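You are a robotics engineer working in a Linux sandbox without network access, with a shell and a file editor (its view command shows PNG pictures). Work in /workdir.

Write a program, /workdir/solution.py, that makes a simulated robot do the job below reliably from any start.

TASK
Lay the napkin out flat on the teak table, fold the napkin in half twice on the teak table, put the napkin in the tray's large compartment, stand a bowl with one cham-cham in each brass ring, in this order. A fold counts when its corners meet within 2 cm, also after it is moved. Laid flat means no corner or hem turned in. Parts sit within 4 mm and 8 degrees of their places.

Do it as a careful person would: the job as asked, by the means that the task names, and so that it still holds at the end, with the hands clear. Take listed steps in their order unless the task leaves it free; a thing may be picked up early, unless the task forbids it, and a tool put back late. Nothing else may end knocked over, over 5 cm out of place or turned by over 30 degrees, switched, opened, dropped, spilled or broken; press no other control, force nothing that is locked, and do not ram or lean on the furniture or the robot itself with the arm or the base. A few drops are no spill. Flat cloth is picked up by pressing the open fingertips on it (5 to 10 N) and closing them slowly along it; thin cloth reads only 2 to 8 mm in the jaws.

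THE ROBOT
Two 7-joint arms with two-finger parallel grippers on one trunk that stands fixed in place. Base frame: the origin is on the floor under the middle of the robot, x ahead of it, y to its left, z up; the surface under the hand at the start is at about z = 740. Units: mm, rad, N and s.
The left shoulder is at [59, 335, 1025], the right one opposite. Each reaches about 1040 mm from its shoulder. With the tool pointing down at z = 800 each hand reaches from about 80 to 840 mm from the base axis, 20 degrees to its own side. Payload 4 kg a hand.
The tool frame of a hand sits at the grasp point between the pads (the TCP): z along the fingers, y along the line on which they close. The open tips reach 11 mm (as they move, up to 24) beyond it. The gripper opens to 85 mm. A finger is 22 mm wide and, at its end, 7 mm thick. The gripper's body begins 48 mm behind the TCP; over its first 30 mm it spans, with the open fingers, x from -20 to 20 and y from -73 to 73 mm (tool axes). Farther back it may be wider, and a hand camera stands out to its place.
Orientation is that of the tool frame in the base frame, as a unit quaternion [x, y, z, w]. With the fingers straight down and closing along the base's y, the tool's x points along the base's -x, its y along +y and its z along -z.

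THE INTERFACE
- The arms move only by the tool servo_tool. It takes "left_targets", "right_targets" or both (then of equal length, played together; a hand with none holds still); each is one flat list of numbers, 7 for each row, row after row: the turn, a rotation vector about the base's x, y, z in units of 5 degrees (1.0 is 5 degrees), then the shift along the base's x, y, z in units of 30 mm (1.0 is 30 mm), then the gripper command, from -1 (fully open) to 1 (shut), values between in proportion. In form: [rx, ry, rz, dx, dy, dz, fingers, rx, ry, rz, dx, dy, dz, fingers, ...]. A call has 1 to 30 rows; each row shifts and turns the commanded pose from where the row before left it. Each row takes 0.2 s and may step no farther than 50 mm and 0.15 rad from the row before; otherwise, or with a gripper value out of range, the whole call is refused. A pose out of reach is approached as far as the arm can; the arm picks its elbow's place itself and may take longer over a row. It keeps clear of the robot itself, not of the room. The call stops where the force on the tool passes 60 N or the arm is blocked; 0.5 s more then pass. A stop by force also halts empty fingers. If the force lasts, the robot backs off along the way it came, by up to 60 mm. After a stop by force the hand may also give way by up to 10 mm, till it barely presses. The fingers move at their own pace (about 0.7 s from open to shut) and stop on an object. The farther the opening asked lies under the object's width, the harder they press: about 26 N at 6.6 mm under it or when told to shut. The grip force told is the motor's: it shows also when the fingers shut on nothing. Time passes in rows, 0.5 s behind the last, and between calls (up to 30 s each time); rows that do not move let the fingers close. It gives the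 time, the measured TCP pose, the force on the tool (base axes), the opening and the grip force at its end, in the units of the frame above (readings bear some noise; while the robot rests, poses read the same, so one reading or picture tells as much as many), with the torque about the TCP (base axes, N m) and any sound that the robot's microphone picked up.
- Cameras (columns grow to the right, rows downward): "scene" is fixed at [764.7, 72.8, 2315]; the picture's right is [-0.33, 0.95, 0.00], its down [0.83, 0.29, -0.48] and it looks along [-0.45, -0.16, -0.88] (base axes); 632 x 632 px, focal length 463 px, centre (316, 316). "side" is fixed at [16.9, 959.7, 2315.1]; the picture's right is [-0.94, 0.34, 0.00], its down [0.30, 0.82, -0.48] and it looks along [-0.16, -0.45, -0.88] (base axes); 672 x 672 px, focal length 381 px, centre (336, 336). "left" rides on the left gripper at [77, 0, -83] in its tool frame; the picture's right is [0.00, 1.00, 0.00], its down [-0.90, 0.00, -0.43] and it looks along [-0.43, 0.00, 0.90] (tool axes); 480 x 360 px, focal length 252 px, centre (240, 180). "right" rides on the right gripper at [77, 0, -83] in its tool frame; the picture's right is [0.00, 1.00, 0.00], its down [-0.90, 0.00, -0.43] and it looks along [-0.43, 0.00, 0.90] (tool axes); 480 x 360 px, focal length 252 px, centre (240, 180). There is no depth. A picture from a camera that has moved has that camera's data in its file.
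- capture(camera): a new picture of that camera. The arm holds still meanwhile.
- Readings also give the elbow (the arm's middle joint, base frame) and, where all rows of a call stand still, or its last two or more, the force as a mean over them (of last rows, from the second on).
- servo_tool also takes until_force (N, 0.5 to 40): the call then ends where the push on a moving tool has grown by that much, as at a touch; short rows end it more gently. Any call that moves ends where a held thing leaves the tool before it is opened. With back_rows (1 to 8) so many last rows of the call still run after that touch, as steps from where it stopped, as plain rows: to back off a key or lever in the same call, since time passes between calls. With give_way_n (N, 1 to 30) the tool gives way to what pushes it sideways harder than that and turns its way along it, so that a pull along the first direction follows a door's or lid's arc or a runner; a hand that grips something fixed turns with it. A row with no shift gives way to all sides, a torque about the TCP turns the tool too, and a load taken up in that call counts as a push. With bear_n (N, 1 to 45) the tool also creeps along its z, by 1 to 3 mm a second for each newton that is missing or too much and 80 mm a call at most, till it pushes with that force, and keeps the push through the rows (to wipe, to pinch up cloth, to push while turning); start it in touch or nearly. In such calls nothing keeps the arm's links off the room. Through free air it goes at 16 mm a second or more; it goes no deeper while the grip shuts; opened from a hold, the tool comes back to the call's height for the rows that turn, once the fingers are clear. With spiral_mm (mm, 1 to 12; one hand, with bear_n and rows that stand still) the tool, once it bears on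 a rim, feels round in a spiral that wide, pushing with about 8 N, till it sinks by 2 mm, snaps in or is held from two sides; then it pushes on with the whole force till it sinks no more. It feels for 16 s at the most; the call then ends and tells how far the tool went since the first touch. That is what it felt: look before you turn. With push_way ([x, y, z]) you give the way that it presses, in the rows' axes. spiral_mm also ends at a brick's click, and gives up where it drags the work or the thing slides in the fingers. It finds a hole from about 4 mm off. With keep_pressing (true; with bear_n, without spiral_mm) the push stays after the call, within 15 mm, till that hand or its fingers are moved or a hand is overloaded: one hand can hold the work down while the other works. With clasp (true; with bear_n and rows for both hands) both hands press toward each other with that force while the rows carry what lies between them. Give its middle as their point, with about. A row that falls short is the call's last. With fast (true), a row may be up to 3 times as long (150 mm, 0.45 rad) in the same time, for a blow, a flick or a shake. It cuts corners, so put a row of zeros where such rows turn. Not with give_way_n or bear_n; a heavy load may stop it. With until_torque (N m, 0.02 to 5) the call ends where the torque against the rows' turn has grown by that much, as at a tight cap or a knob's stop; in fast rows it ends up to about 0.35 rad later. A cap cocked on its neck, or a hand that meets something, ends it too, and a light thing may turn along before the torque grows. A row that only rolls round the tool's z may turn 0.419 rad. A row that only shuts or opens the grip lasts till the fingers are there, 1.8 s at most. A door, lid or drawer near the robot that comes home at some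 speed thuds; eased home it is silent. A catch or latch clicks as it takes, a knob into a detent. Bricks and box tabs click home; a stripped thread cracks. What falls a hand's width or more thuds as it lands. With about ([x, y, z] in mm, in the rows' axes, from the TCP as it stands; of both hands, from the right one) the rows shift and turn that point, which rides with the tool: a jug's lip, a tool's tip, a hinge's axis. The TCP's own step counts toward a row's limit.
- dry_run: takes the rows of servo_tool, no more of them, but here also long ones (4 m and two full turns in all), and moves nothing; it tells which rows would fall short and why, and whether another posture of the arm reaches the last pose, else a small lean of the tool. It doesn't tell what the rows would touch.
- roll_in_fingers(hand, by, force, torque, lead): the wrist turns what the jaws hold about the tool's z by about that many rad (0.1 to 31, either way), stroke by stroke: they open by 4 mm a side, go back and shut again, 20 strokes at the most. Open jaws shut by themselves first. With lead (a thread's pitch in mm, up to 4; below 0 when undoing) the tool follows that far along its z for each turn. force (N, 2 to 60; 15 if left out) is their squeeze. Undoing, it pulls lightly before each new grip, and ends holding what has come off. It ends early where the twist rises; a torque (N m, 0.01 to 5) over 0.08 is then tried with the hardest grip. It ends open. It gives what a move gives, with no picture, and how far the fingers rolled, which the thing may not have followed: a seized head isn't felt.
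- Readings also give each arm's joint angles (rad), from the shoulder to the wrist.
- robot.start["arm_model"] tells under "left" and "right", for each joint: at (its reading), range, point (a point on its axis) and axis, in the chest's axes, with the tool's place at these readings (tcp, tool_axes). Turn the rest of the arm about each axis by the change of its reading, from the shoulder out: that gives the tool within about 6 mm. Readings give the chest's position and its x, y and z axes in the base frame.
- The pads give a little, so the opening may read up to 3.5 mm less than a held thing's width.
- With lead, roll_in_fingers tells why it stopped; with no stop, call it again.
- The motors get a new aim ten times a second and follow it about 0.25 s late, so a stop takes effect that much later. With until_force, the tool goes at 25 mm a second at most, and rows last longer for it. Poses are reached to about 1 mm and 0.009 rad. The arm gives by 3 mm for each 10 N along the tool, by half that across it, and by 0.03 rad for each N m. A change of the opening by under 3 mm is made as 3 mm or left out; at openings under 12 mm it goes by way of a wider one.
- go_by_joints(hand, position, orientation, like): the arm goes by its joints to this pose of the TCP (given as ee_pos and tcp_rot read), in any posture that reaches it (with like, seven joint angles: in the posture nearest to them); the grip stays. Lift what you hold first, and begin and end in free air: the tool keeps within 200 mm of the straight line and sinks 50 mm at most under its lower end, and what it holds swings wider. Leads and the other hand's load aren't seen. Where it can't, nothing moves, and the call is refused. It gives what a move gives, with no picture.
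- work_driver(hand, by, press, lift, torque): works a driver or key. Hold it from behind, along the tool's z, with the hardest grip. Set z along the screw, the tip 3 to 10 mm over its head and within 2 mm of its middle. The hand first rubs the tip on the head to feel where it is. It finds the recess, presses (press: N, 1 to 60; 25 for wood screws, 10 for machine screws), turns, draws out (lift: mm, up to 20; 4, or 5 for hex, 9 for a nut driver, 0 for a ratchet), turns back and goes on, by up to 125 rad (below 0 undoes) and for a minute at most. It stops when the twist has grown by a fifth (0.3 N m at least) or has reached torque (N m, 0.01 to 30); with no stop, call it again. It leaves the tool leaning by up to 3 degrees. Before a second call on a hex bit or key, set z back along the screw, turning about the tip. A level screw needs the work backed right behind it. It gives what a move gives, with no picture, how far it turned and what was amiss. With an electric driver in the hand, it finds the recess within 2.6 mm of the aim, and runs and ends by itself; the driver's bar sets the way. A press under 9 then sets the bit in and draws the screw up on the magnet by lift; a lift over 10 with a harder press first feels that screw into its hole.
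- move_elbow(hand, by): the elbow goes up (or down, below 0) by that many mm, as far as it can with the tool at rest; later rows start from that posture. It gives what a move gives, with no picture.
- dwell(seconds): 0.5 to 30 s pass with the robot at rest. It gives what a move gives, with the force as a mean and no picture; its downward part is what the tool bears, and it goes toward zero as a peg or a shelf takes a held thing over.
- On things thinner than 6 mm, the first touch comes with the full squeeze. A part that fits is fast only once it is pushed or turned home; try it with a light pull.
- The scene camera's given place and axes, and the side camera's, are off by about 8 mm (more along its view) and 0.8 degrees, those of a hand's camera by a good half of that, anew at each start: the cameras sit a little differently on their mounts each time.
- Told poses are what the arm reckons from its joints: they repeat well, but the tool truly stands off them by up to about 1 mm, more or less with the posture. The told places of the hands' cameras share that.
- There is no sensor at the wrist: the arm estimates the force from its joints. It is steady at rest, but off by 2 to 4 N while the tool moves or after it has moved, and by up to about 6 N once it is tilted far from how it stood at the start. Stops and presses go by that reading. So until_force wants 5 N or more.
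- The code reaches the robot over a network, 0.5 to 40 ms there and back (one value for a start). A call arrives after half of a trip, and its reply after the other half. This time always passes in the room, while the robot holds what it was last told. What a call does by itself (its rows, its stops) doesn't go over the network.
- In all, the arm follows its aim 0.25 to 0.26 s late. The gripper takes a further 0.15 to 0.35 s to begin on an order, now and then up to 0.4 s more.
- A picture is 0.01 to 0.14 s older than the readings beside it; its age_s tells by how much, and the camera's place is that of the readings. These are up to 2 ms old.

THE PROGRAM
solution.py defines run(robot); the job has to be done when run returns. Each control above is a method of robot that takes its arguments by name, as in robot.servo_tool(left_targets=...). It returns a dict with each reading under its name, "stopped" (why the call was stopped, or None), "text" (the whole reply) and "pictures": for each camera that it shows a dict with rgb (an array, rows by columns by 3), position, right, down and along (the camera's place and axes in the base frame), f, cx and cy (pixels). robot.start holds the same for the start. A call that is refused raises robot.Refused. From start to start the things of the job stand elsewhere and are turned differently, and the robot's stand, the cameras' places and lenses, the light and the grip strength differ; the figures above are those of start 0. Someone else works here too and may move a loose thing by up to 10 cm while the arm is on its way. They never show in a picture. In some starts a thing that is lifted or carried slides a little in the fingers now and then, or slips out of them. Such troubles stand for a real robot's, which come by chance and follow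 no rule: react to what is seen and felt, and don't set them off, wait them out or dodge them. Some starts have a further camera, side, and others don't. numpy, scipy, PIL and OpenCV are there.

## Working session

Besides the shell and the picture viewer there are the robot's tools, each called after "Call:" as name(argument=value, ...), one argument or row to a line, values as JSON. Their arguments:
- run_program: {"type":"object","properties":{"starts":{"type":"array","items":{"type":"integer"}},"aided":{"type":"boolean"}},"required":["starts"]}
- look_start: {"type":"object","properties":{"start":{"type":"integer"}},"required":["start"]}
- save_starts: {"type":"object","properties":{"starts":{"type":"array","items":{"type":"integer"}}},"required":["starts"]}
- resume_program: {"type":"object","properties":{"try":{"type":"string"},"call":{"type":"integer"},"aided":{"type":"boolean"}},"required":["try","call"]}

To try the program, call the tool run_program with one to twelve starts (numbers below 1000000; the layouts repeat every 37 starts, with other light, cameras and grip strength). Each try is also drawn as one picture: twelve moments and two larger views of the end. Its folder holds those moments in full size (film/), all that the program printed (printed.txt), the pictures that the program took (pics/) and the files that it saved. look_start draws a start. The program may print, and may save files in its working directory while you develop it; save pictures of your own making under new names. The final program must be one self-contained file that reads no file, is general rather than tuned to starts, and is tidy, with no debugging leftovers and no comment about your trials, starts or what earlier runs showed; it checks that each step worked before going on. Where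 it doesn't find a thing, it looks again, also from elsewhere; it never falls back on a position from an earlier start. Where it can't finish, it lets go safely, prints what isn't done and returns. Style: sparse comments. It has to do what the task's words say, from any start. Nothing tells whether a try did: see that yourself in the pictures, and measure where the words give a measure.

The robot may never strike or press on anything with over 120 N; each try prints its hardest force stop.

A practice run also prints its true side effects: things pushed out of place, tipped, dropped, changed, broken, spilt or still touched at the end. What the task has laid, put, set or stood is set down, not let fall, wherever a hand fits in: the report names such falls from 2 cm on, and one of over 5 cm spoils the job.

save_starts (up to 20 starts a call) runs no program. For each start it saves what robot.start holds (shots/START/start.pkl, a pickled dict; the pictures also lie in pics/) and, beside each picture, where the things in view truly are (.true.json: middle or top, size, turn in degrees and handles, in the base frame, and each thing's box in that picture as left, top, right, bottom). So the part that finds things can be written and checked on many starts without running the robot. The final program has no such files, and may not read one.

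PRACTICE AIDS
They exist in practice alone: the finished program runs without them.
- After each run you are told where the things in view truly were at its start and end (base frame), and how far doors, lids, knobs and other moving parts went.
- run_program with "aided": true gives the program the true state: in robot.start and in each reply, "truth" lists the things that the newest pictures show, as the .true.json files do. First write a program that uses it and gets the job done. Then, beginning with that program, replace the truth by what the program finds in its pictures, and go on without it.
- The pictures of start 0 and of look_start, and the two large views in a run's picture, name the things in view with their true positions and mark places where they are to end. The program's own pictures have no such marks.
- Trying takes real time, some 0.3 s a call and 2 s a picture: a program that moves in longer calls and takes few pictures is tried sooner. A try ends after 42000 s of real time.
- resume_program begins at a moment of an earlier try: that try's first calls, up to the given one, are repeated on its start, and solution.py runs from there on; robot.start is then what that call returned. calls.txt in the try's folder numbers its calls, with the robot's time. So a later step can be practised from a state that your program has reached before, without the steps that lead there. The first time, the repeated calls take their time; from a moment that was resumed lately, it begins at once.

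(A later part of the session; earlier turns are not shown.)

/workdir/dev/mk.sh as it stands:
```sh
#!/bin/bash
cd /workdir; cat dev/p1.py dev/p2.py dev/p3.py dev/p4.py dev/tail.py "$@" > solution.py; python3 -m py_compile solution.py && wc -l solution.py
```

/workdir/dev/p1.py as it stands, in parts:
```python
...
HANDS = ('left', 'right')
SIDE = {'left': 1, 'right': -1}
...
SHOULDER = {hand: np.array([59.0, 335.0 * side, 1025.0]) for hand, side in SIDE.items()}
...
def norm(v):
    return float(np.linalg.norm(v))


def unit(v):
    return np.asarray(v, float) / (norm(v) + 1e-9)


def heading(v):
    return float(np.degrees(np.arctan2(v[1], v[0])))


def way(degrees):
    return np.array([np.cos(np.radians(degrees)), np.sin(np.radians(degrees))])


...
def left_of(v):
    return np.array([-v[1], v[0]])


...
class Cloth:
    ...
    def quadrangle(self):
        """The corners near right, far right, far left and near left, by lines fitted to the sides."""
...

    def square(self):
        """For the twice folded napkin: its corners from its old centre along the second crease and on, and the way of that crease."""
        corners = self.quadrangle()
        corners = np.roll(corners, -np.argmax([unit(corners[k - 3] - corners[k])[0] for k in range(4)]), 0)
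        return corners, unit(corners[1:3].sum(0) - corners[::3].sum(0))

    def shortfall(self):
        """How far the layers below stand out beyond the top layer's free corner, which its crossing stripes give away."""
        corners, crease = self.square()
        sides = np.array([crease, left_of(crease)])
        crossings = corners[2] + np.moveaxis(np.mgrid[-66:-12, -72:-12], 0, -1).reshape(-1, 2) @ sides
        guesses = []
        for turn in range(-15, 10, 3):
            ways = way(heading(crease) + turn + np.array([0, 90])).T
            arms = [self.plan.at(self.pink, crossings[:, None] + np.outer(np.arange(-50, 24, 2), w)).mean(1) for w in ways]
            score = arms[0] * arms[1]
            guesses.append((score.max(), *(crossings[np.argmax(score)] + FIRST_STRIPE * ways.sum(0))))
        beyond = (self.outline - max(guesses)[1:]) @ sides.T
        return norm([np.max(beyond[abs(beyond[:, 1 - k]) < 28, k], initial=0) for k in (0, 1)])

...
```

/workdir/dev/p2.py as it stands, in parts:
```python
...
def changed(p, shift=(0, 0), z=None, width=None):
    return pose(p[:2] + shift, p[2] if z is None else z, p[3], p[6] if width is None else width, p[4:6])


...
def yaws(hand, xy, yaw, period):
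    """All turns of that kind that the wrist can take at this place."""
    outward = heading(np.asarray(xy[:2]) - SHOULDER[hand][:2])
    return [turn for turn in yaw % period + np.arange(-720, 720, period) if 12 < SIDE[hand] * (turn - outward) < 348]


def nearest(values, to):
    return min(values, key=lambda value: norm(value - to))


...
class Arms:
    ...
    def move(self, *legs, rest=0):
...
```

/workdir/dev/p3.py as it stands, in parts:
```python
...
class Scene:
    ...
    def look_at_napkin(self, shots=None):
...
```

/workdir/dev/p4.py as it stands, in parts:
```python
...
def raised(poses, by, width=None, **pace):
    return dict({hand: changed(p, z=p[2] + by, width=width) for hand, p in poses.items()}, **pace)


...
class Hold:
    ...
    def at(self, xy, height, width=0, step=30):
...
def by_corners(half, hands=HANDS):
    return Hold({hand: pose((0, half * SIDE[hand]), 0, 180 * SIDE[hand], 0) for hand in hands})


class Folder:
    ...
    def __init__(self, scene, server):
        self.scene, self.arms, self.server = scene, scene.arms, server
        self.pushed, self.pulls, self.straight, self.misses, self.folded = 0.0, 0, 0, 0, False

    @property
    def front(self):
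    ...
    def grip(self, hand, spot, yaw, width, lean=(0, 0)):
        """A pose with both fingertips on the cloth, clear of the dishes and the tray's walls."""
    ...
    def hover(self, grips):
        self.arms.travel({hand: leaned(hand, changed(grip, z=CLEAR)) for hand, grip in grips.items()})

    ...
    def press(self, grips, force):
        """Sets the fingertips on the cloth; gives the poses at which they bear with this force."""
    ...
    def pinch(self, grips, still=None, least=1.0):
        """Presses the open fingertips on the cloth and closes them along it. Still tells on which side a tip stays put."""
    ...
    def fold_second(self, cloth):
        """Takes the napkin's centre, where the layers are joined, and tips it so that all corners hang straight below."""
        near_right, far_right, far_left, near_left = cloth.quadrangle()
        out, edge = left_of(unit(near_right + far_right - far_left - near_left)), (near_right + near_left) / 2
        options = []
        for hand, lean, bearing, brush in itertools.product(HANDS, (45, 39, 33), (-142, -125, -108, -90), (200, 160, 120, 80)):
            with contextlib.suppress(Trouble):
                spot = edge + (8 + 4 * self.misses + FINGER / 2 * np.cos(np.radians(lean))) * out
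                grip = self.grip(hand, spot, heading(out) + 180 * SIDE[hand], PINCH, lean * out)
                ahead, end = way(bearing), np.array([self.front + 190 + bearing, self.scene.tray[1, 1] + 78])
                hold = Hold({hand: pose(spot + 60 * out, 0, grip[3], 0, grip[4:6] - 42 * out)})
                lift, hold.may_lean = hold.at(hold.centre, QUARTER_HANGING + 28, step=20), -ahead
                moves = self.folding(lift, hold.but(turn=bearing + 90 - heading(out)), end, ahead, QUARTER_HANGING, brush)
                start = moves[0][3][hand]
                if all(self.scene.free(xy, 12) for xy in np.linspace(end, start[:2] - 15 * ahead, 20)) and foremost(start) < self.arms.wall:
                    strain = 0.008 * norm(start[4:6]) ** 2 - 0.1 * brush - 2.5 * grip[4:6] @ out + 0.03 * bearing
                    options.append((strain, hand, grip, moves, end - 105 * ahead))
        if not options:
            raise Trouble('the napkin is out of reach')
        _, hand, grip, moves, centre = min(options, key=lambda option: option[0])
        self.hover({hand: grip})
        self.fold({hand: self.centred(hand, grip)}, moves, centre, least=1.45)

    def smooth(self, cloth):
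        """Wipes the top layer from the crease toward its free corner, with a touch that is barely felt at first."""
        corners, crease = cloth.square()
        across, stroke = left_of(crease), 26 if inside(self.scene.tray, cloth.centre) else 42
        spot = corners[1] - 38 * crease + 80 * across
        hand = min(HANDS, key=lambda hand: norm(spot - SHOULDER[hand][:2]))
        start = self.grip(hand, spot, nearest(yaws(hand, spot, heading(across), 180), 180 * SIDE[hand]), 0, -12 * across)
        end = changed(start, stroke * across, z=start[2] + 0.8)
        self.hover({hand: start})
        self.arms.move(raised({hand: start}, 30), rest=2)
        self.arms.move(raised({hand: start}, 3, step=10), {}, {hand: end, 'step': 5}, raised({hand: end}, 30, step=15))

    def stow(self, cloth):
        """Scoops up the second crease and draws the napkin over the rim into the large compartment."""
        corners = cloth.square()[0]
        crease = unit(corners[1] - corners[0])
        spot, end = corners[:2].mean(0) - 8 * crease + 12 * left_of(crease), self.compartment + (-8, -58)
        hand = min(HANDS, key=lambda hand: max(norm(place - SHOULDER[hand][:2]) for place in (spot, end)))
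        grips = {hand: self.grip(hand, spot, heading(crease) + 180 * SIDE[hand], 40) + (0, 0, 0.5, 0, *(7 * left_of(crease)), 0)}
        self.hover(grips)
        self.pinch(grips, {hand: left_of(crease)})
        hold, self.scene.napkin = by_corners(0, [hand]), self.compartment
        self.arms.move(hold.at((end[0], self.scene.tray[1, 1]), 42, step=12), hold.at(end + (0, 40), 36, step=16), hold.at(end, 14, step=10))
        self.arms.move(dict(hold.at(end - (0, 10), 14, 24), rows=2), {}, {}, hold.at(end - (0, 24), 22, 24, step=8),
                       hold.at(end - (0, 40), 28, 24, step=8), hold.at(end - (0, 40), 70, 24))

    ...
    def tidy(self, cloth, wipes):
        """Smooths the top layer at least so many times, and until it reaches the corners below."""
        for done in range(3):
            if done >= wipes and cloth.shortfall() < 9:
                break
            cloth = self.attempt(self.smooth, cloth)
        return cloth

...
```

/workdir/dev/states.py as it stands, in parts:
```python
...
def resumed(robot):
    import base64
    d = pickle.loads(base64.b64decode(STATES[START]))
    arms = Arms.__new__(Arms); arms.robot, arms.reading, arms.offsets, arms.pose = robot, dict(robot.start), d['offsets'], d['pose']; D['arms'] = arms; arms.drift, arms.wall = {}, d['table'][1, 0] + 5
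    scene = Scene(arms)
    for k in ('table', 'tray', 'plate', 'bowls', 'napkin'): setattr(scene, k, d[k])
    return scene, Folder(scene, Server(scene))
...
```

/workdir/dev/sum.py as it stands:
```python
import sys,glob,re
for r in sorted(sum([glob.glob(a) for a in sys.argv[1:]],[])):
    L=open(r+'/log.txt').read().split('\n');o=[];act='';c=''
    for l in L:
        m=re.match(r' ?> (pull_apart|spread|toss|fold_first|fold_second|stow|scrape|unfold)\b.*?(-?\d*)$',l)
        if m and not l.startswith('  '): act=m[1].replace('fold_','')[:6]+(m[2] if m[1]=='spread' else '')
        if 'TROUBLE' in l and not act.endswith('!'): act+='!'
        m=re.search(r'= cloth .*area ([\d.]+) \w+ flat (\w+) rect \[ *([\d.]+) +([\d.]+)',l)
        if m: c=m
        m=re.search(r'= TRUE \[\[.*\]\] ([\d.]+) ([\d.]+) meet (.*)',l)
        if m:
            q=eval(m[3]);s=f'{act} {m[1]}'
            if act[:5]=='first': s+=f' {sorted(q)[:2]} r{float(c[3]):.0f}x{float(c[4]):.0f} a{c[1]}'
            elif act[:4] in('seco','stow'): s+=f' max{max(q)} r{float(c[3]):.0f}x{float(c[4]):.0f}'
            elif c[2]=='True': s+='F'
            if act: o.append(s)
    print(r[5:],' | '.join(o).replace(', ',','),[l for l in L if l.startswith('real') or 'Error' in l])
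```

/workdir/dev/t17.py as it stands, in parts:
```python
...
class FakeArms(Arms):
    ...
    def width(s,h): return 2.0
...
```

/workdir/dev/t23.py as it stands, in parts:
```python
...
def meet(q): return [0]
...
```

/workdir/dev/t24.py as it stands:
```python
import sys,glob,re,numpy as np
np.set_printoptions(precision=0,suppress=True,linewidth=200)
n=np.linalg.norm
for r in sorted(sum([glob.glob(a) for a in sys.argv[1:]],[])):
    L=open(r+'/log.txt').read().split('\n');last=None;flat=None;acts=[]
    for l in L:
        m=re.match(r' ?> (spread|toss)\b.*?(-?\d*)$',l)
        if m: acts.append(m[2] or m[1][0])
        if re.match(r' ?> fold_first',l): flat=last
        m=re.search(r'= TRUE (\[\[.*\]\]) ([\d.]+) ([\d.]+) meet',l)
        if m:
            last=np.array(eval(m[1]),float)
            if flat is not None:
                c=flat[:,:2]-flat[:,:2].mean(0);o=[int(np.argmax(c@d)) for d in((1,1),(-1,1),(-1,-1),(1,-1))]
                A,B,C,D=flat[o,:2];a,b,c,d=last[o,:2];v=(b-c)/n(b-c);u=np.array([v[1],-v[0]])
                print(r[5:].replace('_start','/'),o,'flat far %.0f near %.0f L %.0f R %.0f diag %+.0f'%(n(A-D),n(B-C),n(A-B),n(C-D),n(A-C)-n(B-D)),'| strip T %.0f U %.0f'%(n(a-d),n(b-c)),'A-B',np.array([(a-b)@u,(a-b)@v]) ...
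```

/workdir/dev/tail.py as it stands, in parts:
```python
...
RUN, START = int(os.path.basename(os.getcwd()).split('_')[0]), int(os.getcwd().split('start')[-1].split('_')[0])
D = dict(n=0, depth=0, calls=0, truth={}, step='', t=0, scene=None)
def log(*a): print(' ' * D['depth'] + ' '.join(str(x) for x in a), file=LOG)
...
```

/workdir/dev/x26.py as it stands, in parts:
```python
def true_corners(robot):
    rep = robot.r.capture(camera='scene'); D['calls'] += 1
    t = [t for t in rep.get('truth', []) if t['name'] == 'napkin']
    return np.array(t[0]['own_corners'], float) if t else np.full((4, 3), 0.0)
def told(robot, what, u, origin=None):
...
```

View /workdir/dev/t.png

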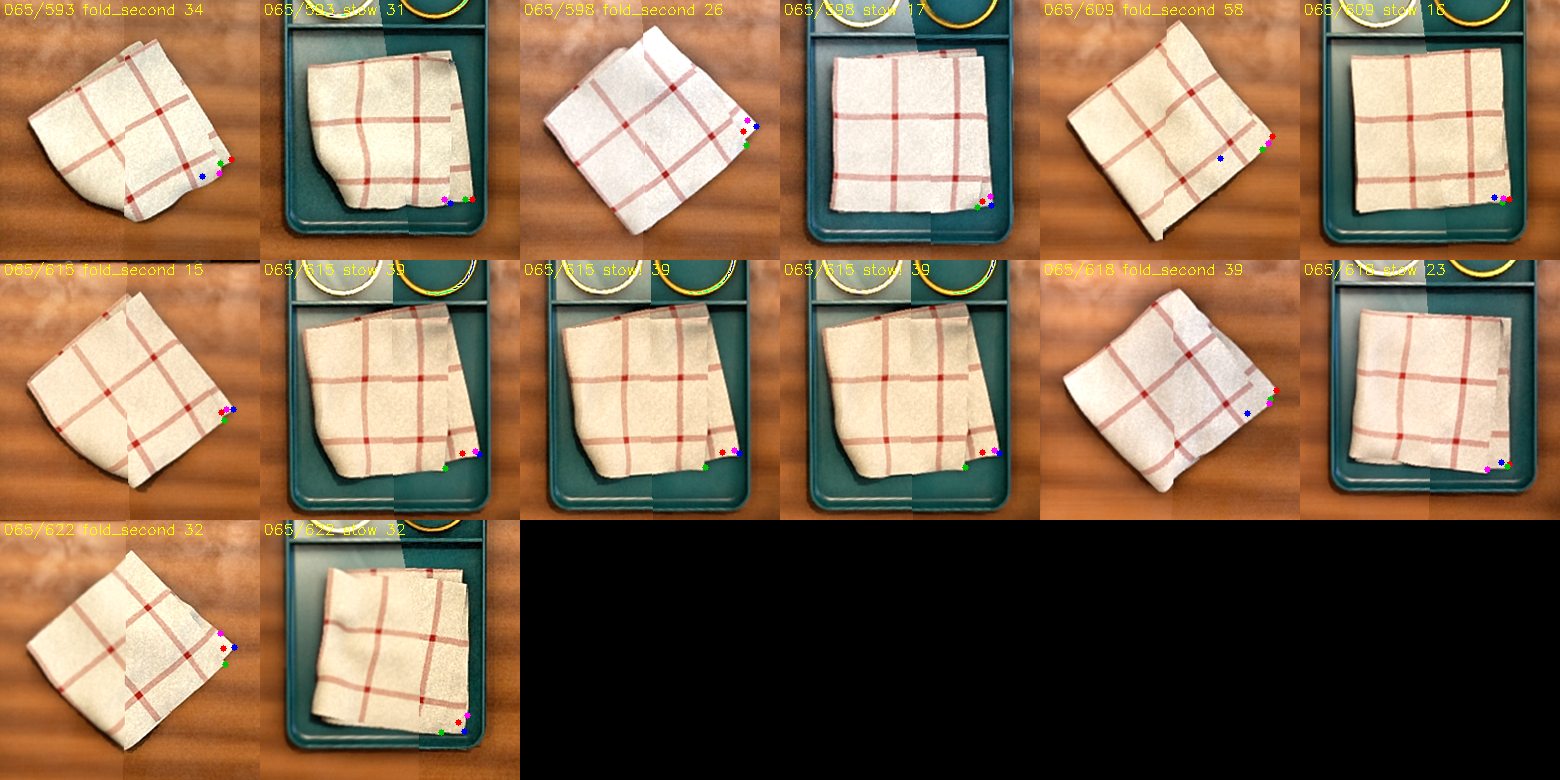

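```bash
cd /workdir; cat dev/emb.py; cut -c1-260 dev/states.py; ls runs/065_start{609,618,593,615,612}/state_*stow*; grep -n -A8 "^> fold_second" runs/065_start609/log.txt | cut -c1-150 | head -5; tail -5 runs/065_start609/calls.txt
```

```text
# usage: emb.py state.pkl... -> dev/states.py  (states as literals, keyed by (start, call))
import sys,pickle,base64,re
out={}
for f in sys.argv[1:]:
    s=int(f.split('start')[1].split('/')[0]);out[s]=base64.b64encode(open(f,'rb').read()).decode()
open('/workdir/dev/states.py','w').write('STATES = '+repr(out)+'''
def resumed(robot):
    import base64
    d = pickle.loads(base64.b64decode(STATES[START]))
    arms = Arms.__new__(Arms); arms.robot, arms.reading, arms.offsets, arms.pose = robot, dict(robot.start), d['offsets'], d['pose']; D['arms'] = arms; arms.drift, arms.wall = {}, d['table'][1, 0] + 5
    scene = Scene(arms)
    for k in ('table', 'tray', 'plate', 'bowls', 'napkin'): setattr(scene, k, d[k])
    return scene, Folder(scene, Server(scene))
def side_pose(hand, at, direction, distance=300, lean=60):
    d = way(direction); p = pose((0, 0), 0, nearest([direction + 180 + k * 360 for k in (-1, 0, 1)], 180 * SIDE[hand]), OPEN, lean * d)
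    tcp, turn = tool_frame(p)
    p[:3] = at - turn.apply(CAMERA_AT + distance * np.array([-0.174, 0, 0.985])) - tcp
    return p
''')
STATES = {622: 'gASVbgMAAAAAAAB9lCiMB29mZnNldHOUfZQojARsZWZ0lIwWbnVtcHkuX2NvcmUubXVsdGlhcnJheZSMDF9yZWNvbnN0cnVjdJSTlIwFbnVtcHmUjAduZGFycmF5lJOUSwCFlEMBYpSHlFKUKEsBSwOFlGgHjAVkdHlwZZSTlIwCZjiUiYiHlFKUKEsDjAE8lE5OTkr/////Sv////9LAHSUYolDGPPt0lb7ffa/qKMb1S8I/b+4
def resumed(robot):
    import base64
    d = pickle.loads(base64.b64decode(STATES[START]))
    arms = Arms.__new__(Arms); arms.robot, arms.reading, arms.offsets, arms.pose = robot, dict(robot.start), d['offsets'], d['pose']; D['arms'] = arms; arms.drift, arms.wall = {}, d['table'][1, 0] + 5
    scene = Scene(arms)
    for k in ('table', 'tray', 'plate', 'bowls', 'napkin'): setattr(scene, k, d[k])
    return scene, Folder(scene, Server(scene))
def side_pose(hand, at, direction, distance=300, lean=60):
    d = way(direction); p = pose((0, 0), 0, nearest([direction + 180 + k * 360 for k in (-1, 0, 1)], 180 * SIDE[hand]), OPEN, lean * d)
    tcp, turn = tool_frame(p)
    p[:3] = at - turn.apply(CAMERA_AT + distance * np.array([-0.174, 0, 0.985])) - tcp
    return p
runs/065_start593/state_158_stow.pkl
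runs/065_start609/state_109_stow.pkl
runs/065_start612/state_165_stow.pkl
runs/065_start615/state_70_stow.pkl
runs/065_start615/state_85_stow.pkl
runs/065_start615/state_88_stow.pkl
runs/065_start618/state_113_stow.pkl
128:> fold_second
129- #94 servo 181.6 l [440.1 -24.6 852.8] F[-0.7  3.2  3.1] w45.3/0.1 r [ 300.2 -619.8 1041. ] F[-0.4 -1.   0.9] w85.1/0.2  
130- > centred left [458.1 -23.5 750.4 181.3  55.    1.2  46. ]
131-  #95 cap_016_left_centred.pkl
132- = [458.2 -25.7 750.4 181.3  55.    1.2  46. ]
204 349.8 s servo_tool
205 349.8 s capture
206 351.3 s servo_tool
207 351.3 s capture
208 354.7 s servo_tool
```

```bash
cd /workdir; python3 - <<'E'
import re
p=open('dev/p1.py').read()
p=p.replace('''    def square(self):
        """For the twice folded napkin: its corners from its old centre along the second crease and on, and the way of that crease."""
        corners = self.quadrangle()
        corners = np.roll(corners, -np.argmax([unit(corners[k - 3] - corners[k])[0] for k in range(4)]), 0)
''','''    def square(self, roughly):
        """For the twice folded napkin: its corners from its old centre along the second crease and on, and the way of that crease."""
        corners = self.quadrangle()
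        corners = np.roll(corners, -np.argmax([unit(corners[k - 3] - corners[k]) @ roughly for k in range(4)]), 0)
''')
p=p.replace('''    def shortfall(self):
        """How far the layers below stand out beyond the top layer's free corner, which its crossing stripes give away."""
        corners, crease = self.square()''','''    def shortfall(self, roughly):
        """How far the layers below stand out beyond the top layer's free corner, which its crossing stripes give away."""
        corners, crease = self.square(roughly)''')
open('dev/p1.py','w').write(p)
p=open('dev/p4.py').read()
p=p.replace("self.pushed, self.pulls, self.straight, self.misses, self.folded = 0.0, 0, 0, 0, False\n","self.pushed, self.pulls, self.straight, self.misses, self.folded = 0.0, 0, 0, 0, False\n        self.crease = way(0)\n")
p=p.replace("options.append((strain, hand, grip, moves, end - 105 * ahead))","options.append((strain, hand, grip, moves, end - 105 * ahead, way(bearing + 135)))")
p=p.replace("_, hand, grip, moves, centre = min(","_, hand, grip, moves, centre, self.crease = min(")
p=p.replace("corners, crease = cloth.square()\n        across, stroke = left_of(crease)","corners, self.crease = cloth.square(self.crease)\n        crease = self.crease\n        across, stroke = left_of(crease)")
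p=p.replace("corners = cloth.square()[0]\n","corners = cloth.square(self.crease)[0]\n")
p=p.replace("hold, self.scene.napkin = by_corners(0, [hand]), self.compartment","hold, self.scene.napkin, self.crease = by_corners(0, [hand]), self.compartment, way(0)")
p=p.replace("cloth.shortfall()","cloth.shortfall(self.crease)")
p=p.replace("self.compartment + (-8, -58)","self.compartment + (-8, -70)")
open('dev/p4.py','w').write(p)
E
cat > dev/x27.py <<'E'
def true_corners(robot):
    rep = robot.r.capture(camera='scene'); D['calls'] += 1
    t = [t for t in rep.get('truth', []) if t['name'] == 'napkin']
    return np.array(t[0]['own_corners'], float) if t else np.full((4, 3), 0.0)
def told(robot, what, u):
    K = true_corners(robot)[D['order']]; m = K[1:3, :2].mean(0)
    log('RESULT', what, 'max', max(meet(K)), 'u', ((K[:, :2] - m) @ u).round(), 'v', ((K[:, :2] - m) @ left_of(u)).round(), 'z', (K[:, 2] - 740).round(), 'K', m.round(), 'head', round(heading(u)), 'w', [D['arms'].width(h) for h in HANDS])
    return K
def settle(self, cloth, shift, turn, inset=30, force=5, opening=60):
    corners, crease = cloth.square(self.crease)
    spot = corners[:2].mean(0) - 10 * crease + inset * left_of(crease)
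    end = spot - shift * left_of(crease)
    hand = min(HANDS, key=lambda hand: norm(spot - SHOULDER[hand][:2]))
    yaw = nearest(yaws(hand, spot, heading(crease) + 90, 180), 150 * SIDE[hand])
    start, stop = self.grip(hand, spot, yaw, opening), self.grip(hand, end, yaw + turn, opening)
    self.hover({hand: start})
    pressed = self.press({hand: start}, force)[hand]
    stop = changed(stop, z=stop[2] + pressed[2] - start[2])
    self.arms.move({hand: pressed}, {hand: stop, 'step': 8, 'rows': abs(turn) / 5}, {}, raised({hand: stop}, 30, step=15))
    self.crease = way(heading(crease) + turn)
def stow2(self, cloth, at=-8):
    robot = self.arms.robot
    corners = cloth.square(self.crease)[0]
    crease = unit(corners[1] - corners[0])
    spot, end = corners[:2].mean(0) + at * crease + 12 * left_of(crease), self.compartment + (at, -70)
    hand = min(HANDS, key=lambda hand: max(norm(place - SHOULDER[hand][:2]) for place in (spot, end)))
    grips = {hand: self.grip(hand, spot, heading(crease) + 180 * SIDE[hand], 40) + (0, 0, 0.5, 0, *(7 * left_of(crease)), 0)}
    self.hover(grips)
    self.pinch(grips, {hand: left_of(crease)})
    told(robot, ' pinched', crease)
    hold, self.scene.napkin, self.crease = by_corners(0, [hand]), self.compartment, way(0)
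    self.arms.move(hold.at((end[0], self.scene.tray[1, 1]), 42, step=12)); told(robot, ' rim', way(0))
    self.arms.move(hold.at(end + (0, 40), 36, step=16), hold.at(end, 14, step=10)); told(robot, ' in', way(0))
    self.arms.move(dict(hold.at(end - (0, 10), 14, 24), rows=2), {}, {}, hold.at(end - (0, 18), 22, 24, step=8),
                   hold.at(end - (0, 30), 28, 24, step=8), hold.at(end - (0, 30), 70, 24))
def seen(f, what):
    cloth = f.scene.look_at_napkin(); f.crease = cloth.square(f.crease)[1]
    told(f.arms.robot, what + ' short %.0f' % cloth.shortfall(f.crease), f.crease); return cloth
def trial(robot):
    scene, f = resumed(robot); f.crease = way(45)
    o = {593: 3, 609: 3, 618: 3, 612: 2, 615: 1}[START]; D['order'] = [(o + k) % 4 for k in range(4)]
    cloth = seen(f, 'begin')
    settle(f, cloth, 35, 0); cloth = seen(f, 'drag')
    settle(f, cloth, 0, -heading(f.crease)); cloth = seen(f, 'twist')
    for k in range(2): f.smooth(cloth); cloth = seen(f, 'wipe')
    stow2(f, cloth, 20 if START in (609, 615) else -8); cloth = seen(f, 'stow')
    for k in range(2): f.smooth(cloth); cloth = seen(f, 'wipe')
E
python3 dev/emb.py runs/065_start593/state_158_stow.pkl runs/065_start609/state_109_stow.pkl runs/065_start612/state_165_stow.pkl runs/065_start615/state_70_stow.pkl runs/065_start618/state_113_stow.pkl; dev/mk.sh dev/states.py dev/x27.py; sed -n 107,111p runs/065_start609/calls.txt
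```

```text
1575 solution.py
107 207.8 s servo_tool
108 207.8 s capture
109 207.9 s capture
110 212.1 s servo_tool
111 216.7 s go_by_joints
```

Call:
resume_program(
  try="065_start609",
  call=109,
  aided=true,
)

```text
start 609: the program ran to its end; ended at 349 s after 73 calls; force stops 0; side effects: none; picture: runs/072_start609/film.png
truly, at the start (base frame, mm): napkin middle [582.0, -7.0, 764.0], its own corners [[679.0, -40.0, 741.0], [610.0, 35.0, 741.0], [558.0, 74.0, 741.0], [515.0, -112.0, 741.0]], 23% lying open; teak table top [683.0, 8.0, 740.0], turned 90.0 degrees; tray's large compartment top [634.0, -300.0, 744.0], turned 90.0 degrees; steel katori bowl middle [413.0, 373.0, 754.0], turned 125.0 degrees; coconut cham-cham middle [702.0, 252.0, 755.0], turned 159.0 degrees; steel katori bowl middle [457.0, 210.0, 754.0], turned -55.0 degrees; coconut cham-cham middle [683.0, 201.0, 755.0], turned 159.0 degrees; sweets plate middle [693.0, 226.0, 748.0], turned 69.0 degrees; teal tray middle [583.0, -300.0, 749.0], turned -90.0 degrees; large brass crown middle [605.0, 605.0, 747.0], turned -90.0 degrees
truly, at the end (base frame, mm): napkin middle [641.0, -280.0, 747.0], its own corners [[702.0, -199.0, 748.0], [702.0, -199.0, 745.0], [696.0, -203.0, 745.0], [697.0, -199.0, 750.0]], 26% lying open; teak table top [683.0, 8.0, 740.0], turned 90.0 degrees; tray's large compartment top [634.0, -300.0, 744.0], turned 90.0 degrees; steel katori bowl middle [413.0, 373.0, 754.0], turned 125.0 degrees; coconut cham-cham middle [702.0, 252.0, 755.0], turned 159.0 degrees; steel katori bowl middle [457.0, 210.0, 754.0], turned -55.0 degrees; coconut cham-cham middle [683.0, 201.0, 755.0], turned 159.0 degrees; teal tray middle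 [583.0, -301.0, 749.0], turned -90.0 degrees; sweets plate middle [693.0, 226.0, 748.0], turned 69.0 degrees
```

Call:
resume_program(
  try="065_start618",
  call=113,
  aided=true,
)

```text
start 618: the program ran to its end; ended at 356 s after 74 calls; force stops 0; side effects: none; picture: runs/073_start618/film.png
truly, at the start (base frame, mm): napkin middle [363.0, 1.0, 761.0], its own corners [[443.0, -56.0, 741.0], [416.0, 40.0, 741.0], [382.0, 106.0, 741.0], [249.0, -44.0, 741.0]], 22% lying open; teak table top [483.0, 8.0, 740.0], turned 90.0 degrees; tray's large compartment top [434.0, -300.0, 744.0], turned 90.0 degrees; steel katori bowl middle [334.0, 393.0, 754.0], turned 144.0 degrees; coconut cham-cham middle [540.0, 262.0, 755.0], turned -142.0 degrees; steel katori bowl middle [334.0, 260.0, 754.0], turned 175.0 degrees; coconut cham-cham middle [574.0, 219.0, 755.0], turned -142.0 degrees; sweets plate middle [557.0, 240.0, 748.0], turned 128.0 degrees; teal tray middle [383.0, -300.0, 749.0], turned -90.0 degrees; chrome bezel middle [515.0, 572.0, 743.0], turned -90.0 degrees
truly, at the end (base frame, mm): napkin middle [434.0, -305.0, 748.0], its own corners [[488.0, -209.0, 745.0], [489.0, -214.0, 745.0], [494.0, -233.0, 745.0], [484.0, -211.0, 747.0]], 26% lying open; teak table top [483.0, 8.0, 740.0], turned 90.0 degrees; tray's large compartment top [434.0, -300.0, 744.0], turned 90.0 degrees; steel katori bowl middle [334.0, 393.0, 754.0], turned 144.0 degrees; coconut cham-cham middle [540.0, 262.0, 755.0], turned -142.0 degrees; steel katori bowl middle [334.0, 260.0, 754.0], turned 175.0 degrees; coconut cham-cham middle [574.0, 219.0, 755.0], turned -142.0 degrees; teal tray middle [383.0, -300.0, 749.0], turned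 -90.0 degrees
```

```bash
cd /workdir; for r in runs/07[2-9]*; do echo $r; grep -E "RESULT|TROUBLE|Error|real" $r/log.txt | cut -c1-170; done
```

```text
runs/072_start609
RESULT begin short 9 max 58 u [  1.  -2.   2. -17.] v [  1.   8.  -8. -48.] z [1. 1. 1. 1.] K [540.  58.] head 38 w [85.1, 85.1]
RESULT drag short 9 max 53 u [  2.  -2.   2. -19.] v [  1.   8.  -8. -43.] z [1. 1. 1. 1.] K [567.  30.] head 36 w [85.1, 85.1]
RESULT twist short 6 max 56 u [  2.  -2.   2. -20.] v [  0.   8.  -8. -46.] z [1. 1. 1. 1.] K [649.  10.] head 3 w [85.1, 85.1]
RESULT wipe short 7 max 57 u [  1.  -1.   1. -18.] v [  1.   8.  -8. -46.] z [1. 1. 1. 1.] K [634.  56.] head 14 w [85.1, 85.1]
RESULT wipe short 8 max 57 u [  1.  -1.   1. -17.] v [  2.   7.  -7. -47.] z [2. 1. 1. 1.] K [604.  96.] head 30 w [85.1, 84.9]
RESULT  pinched max 54 u [  1.  -1.   1. -16.] v [  0.   6.  -6. -45.] z [2. 1. 1. 1.] K [596. 106.] head 27 w [85.1, 2.8]
RESULT  rim max 47 u [  2.   0.  -0. -16.] v [ -1.   6.  -6. -38.] z [2. 1. 1. 1.] K [702. -71.] head 0 w [85.1, 2.8]
RESULT  in max 14 u [-2.  0. -0. -8.] v [-2.  3. -3. -9.] z [8. 6. 6. 5.] K [ 716. -236.] head 0 w [85.1, 2.8]
RESULT stow short 7 max 14 u [-2.  0. -0. -7.] v [-2.  3. -3. -9.] z [8. 6. 6. 5.] K [ 716. -236.] head -3 w [85.1, 84.9]
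RESULT wipe short 5 max 13 u [-5.  0. -0. -7.] v [ 2.  3. -3. -9.] z [8. 6. 6. 5.] K [ 710. -214.] head 3 w [85.1, 85.1]
RESULT wipe short 3 max 8 u [-5.  0.  0. -7.] v [ 1.  0.  0. -3.] z [10.  8.  5.  5.] K [ 702. -199.] head 10 w [85.1, 85.1]
real 230
runs/073_start618
RESULT begin short 22 max 39 u [ 3. -1.  1. -5.] v [ -9.   6.  -6. -33.] z [4. 1. 2. 1.] K [409.  52.] head 44 w [85.1, 85.1]
RESULT drag short 26 max 38 u [ 4. -2.  2. -4.] v [-15.   6.  -6. -32.] z [3. 1. 2. 1.] K [428.  30.] head 44 w [85.1, 84.5]
RESULT twist short 24 max 36 u [ 5. -1.  1. -3.] v [-17.   5.  -5. -31.] z [3. 1. 2. 1.] K [535.   8.] head 3 w [85.1, 84.8]
RESULT wipe short 10 max 43 u [ 0. -1.  1. -5.] v [  0.   8.  -8. -35.] z [3. 1. 2. 1.] K [525.  34.] head 11 w [85.1, 85.1]
RESULT wipe short 8 max 45 u [-3. -1.  1. -4.] v [  4.   8.  -8. -36.] z [2. 1. 2. 1.] K [510.  62.] head 20 w [85.1, 85.1]
RESULT  pinched max 38 u [-2. -1.  1. -5.] v [  1.   6.  -6. -31.] z [3. 1. 2. 1.] K [522.  55.] head 18 w [85.1, 2.4]
RESULT  rim max 37 u [-2. -1.  1. -4.] v [  1.   6.  -6. -31.] z [3. 1. 2. 1.] K [507. -81.] head 0 w [85.1, 2.4]
RESULT  in max 25 u [-1.  0.  0.  1.] v [ -4.   2.  -2. -22.] z [9. 5. 5. 5.] K [ 504. -242.] head 0 w [85.1, 2.4]
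RESULT stow short 12 max 25 u [-1.  0. -0. -0.] v [ -3.   2.  -2. -23.] z [10.  5.  5.  5.] K [ 504. -244.] head 3 w [85.1, 85.1]
RESULT wipe short 8 max 25 u [-4. -0.  0. -0.] v [ -0.   3.  -3. -23.] z [7. 5. 5. 5.] K [ 498. -226.] head 7 w [85.1, 85.1]
RESULT wipe short 7 max 25 u [-4.  0. -0.  0.] v [  2.   3.  -3. -22.] z [7. 5. 5. 5.] K [ 488. -212.] head 13 w [85.1, 85.1]
real 220
```

```bash
cd /workdir; python3 dev/t24.py 'runs/065*' 'runs/071*' | cut -c1-220; python3 dev/sum.py 'runs/065*' 'runs/071*' | sed -E 's/\| (first|second).*//' | cut -c1-200
```

```text
065/593 [3, 0, 1, 2] flat far 302 near 314 L 310 R 317 diag -15 | strip T 305 U 317 A-B [ -1. -14.] D-C [4. 2.] -90,0,-90,0,s
065/596 [1, 2, 3, 0] flat far 308 near 309 L 301 R 314 diag -7 | strip T 312 U 312 A-B [ 10. -11.] D-C [ 3. 11.] 0
065/598 [1, 2, 3, 0] flat far 306 near 315 L 312 R 317 diag -13 | strip T 311 U 319 A-B [  3. -13.] D-C [3. 5.] 0,s
065/601 [2, 3, 0, 1] flat far 306 near 316 L 312 R 314 diag +13 | strip T 312 U 317 A-B [5. 5.] D-C [  2. -11.] -90,0,s
065/605 [1, 2, 3, 0] flat far 305 near 315 L 315 R 306 diag -17 | strip T 311 U 317 A-B [  4. -10.] D-C [6. 4.] 0
065/609 [3, 0, 1, 2] flat far 297 near 315 L 313 R 311 diag +7 | strip T 304 U 316 A-B [ 3. -6.] D-C [-2. -6.] -90,-90,0
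065/612 [2, 3, 0, 1] flat far 304 near 317 L 309 R 313 diag +1 | strip T 308 U 320 A-B [-1. -3.] D-C [ 2. -9.] 0,-90,0,s,s
065/614 [2, 3, 0, 1] flat far 308 near 316 L 310 R 312 diag +10 | strip T 313 U 319 A-B [2. 3.] D-C [ 1. -9.] -90,0
065/615 [1, 2, 3, 0] flat far 307 near 312 L 311 R 314 diag -16 | strip T 312 U 317 A-B [  1. -10.] D-C [5. 5.] 0
065/618 [3, 0, 1, 2] flat far 305 near 316 L 314 R 310 diag -1 | strip T 308 U 319 A-B [  8. -10.] D-C [ 0. -1.] 90,90,0
065/622 [1, 2, 3, 0] flat far 305 near 313 L 311 R 313 diag -16 | strip T 311 U 316 A-B [  1. -10.] D-C [6. 5.] 0
071/630 [2, 3, 0, 1] flat far 303 near 310 L 304 R 314 diag +20 | strip T 308 U 314 A-B [6. 7.] D-C [  6. -13.] -90,0
071/633 [1, 2, 3, 0] flat far 307 near 313 L 307 R 310 diag -8 | strip T 312 U 316 A-B [ 9. -9.] D-C [5. 5.] 0
071/634 [2, 3, 0, 1] flat far 303 near 315 L 303 R 313 diag +15 | strip T 301 U 318 A-B [ 8. -1.] D-C [ -3. -16.] 0,0,-90,0,s
071/637 [1, 2, 3, 0] flat far 310 near 315 L 304 R 315 diag -10 | strip T 312 U 319 A-B [  6. -11.] D-C [3. 5.] 0,0
071/642 [1, 2, 3, 0] flat far 302 near 314 L 312 R 313 diag -15 | strip T 309 U 318 A-B [  5. -12.] D-C [4. 4.] 0
071/643 [1, 2, 3, 0] flat far 308 near 312 L 314 R 305 diag -17 | strip T 311 U 317 A-B [  6. -11.] D-C [6. 5.] 0
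071/646 [1, 2, 3, 0] flat far 304 near 311 L 313 R 315 diag -6 | strip T 309 U 316 A-B [  8. -12.] D-C [3. 5.] 0
071/653 [2, 3, 0, 1] flat far 305 near 314 L 300 R 313 diag +3 | strip T 309 U 316 A-B [1. 0.] D-C [ 4. -7.] -90,0
071/657 [2, 3, 0, 1] flat far 304 near 315 L 313 R 312 diag +17 | strip T 311 U 318 A-B [6. 5.] D-C [  2. -12.] -90,0
065_start593 pull_a 0.34 | spread-90 0.93 | spread0 0.95 | spread-90 0.79 | spread0 0.99 | spread 1.0F 
065_start596 pull_a 0.4 | spread0 0.98F 
065_start598 pull_a 0.38 | spread0 0.99 | spread 0.99F 
065_start601 pull_a 0.3 | spread-90 0.76 | spread0 0.96 | spread 1.0F 
065_start605 pull_a 0.45 | spread0 0.98F 
065_start609 pull_a 0.27 | spread-90 0.65 | spread-90 0.79 | spread0 0.97F 
065_start612 pull_a 0.42 | spread0 0.94 | spread-90 0.93 | spread0 0.98 | spread 0.98 | spread 0.99F 
065_start614 pull_a 0.35 | spread-90 0.85 | spread0 0.99F 
065_start615 pull_a 0.42 | spread0 0.98F 
065_start618 pull_a 0.28 | spread90 0.81 | spread90 0.84 | spread0 0.98F 
065_start622 pull_a 0.43 | spread0 0.99F 
065_start626  ['real 516']
071_start630 pull_a 0.34 | spread-90 0.88 | spread0 0.98F 
071_start633 pull_a 0.39 | spread0 0.99F 
071_start634 pull_a 0.33 | spread0! 0.32 | pull_a 0.39 | spread0 0.87 | spread-90 0.9 | spread0 0.98 | spread 0.98F 
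071_start637 pull_a 0.34 | spread0 0.93 | pull_a 0.91 | spread0 0.98F 
071_start639 pull_a 0.37 | spread0 0.89 | spread90 0.74 | spread0 0.85 | spread90 0.82 | spread0 0.99 | spread0 0.99 ['real 1548']
071_start642 pull_a 0.46 | spread0 0.97F 
071_start643 pull_a 0.36 | spread0 0.97F 
071_start646 pull_a 0.31 | spread0 0.97F 
071_start648 pull_a 0.3 | spread0 0.9 | spread-90 0.82 | spread0 1.0 | spread 1.0 | spread 0.99 | spread-90 0.98 ['real 1604']
071_start651 pull_a 0.35 | spread0 0.89 | spread-90 0.93 | pull_a 0.87 | spread0 0.97 | spread0 0.95 | spread-90 0.94 ['real 1333']
071_start653 pull_a 0.32 | spread-90 0.91 | spread0 0.99F 
071_start657 pull_a 0.3 | spread-90 0.88 | spread0 0.99F 
```

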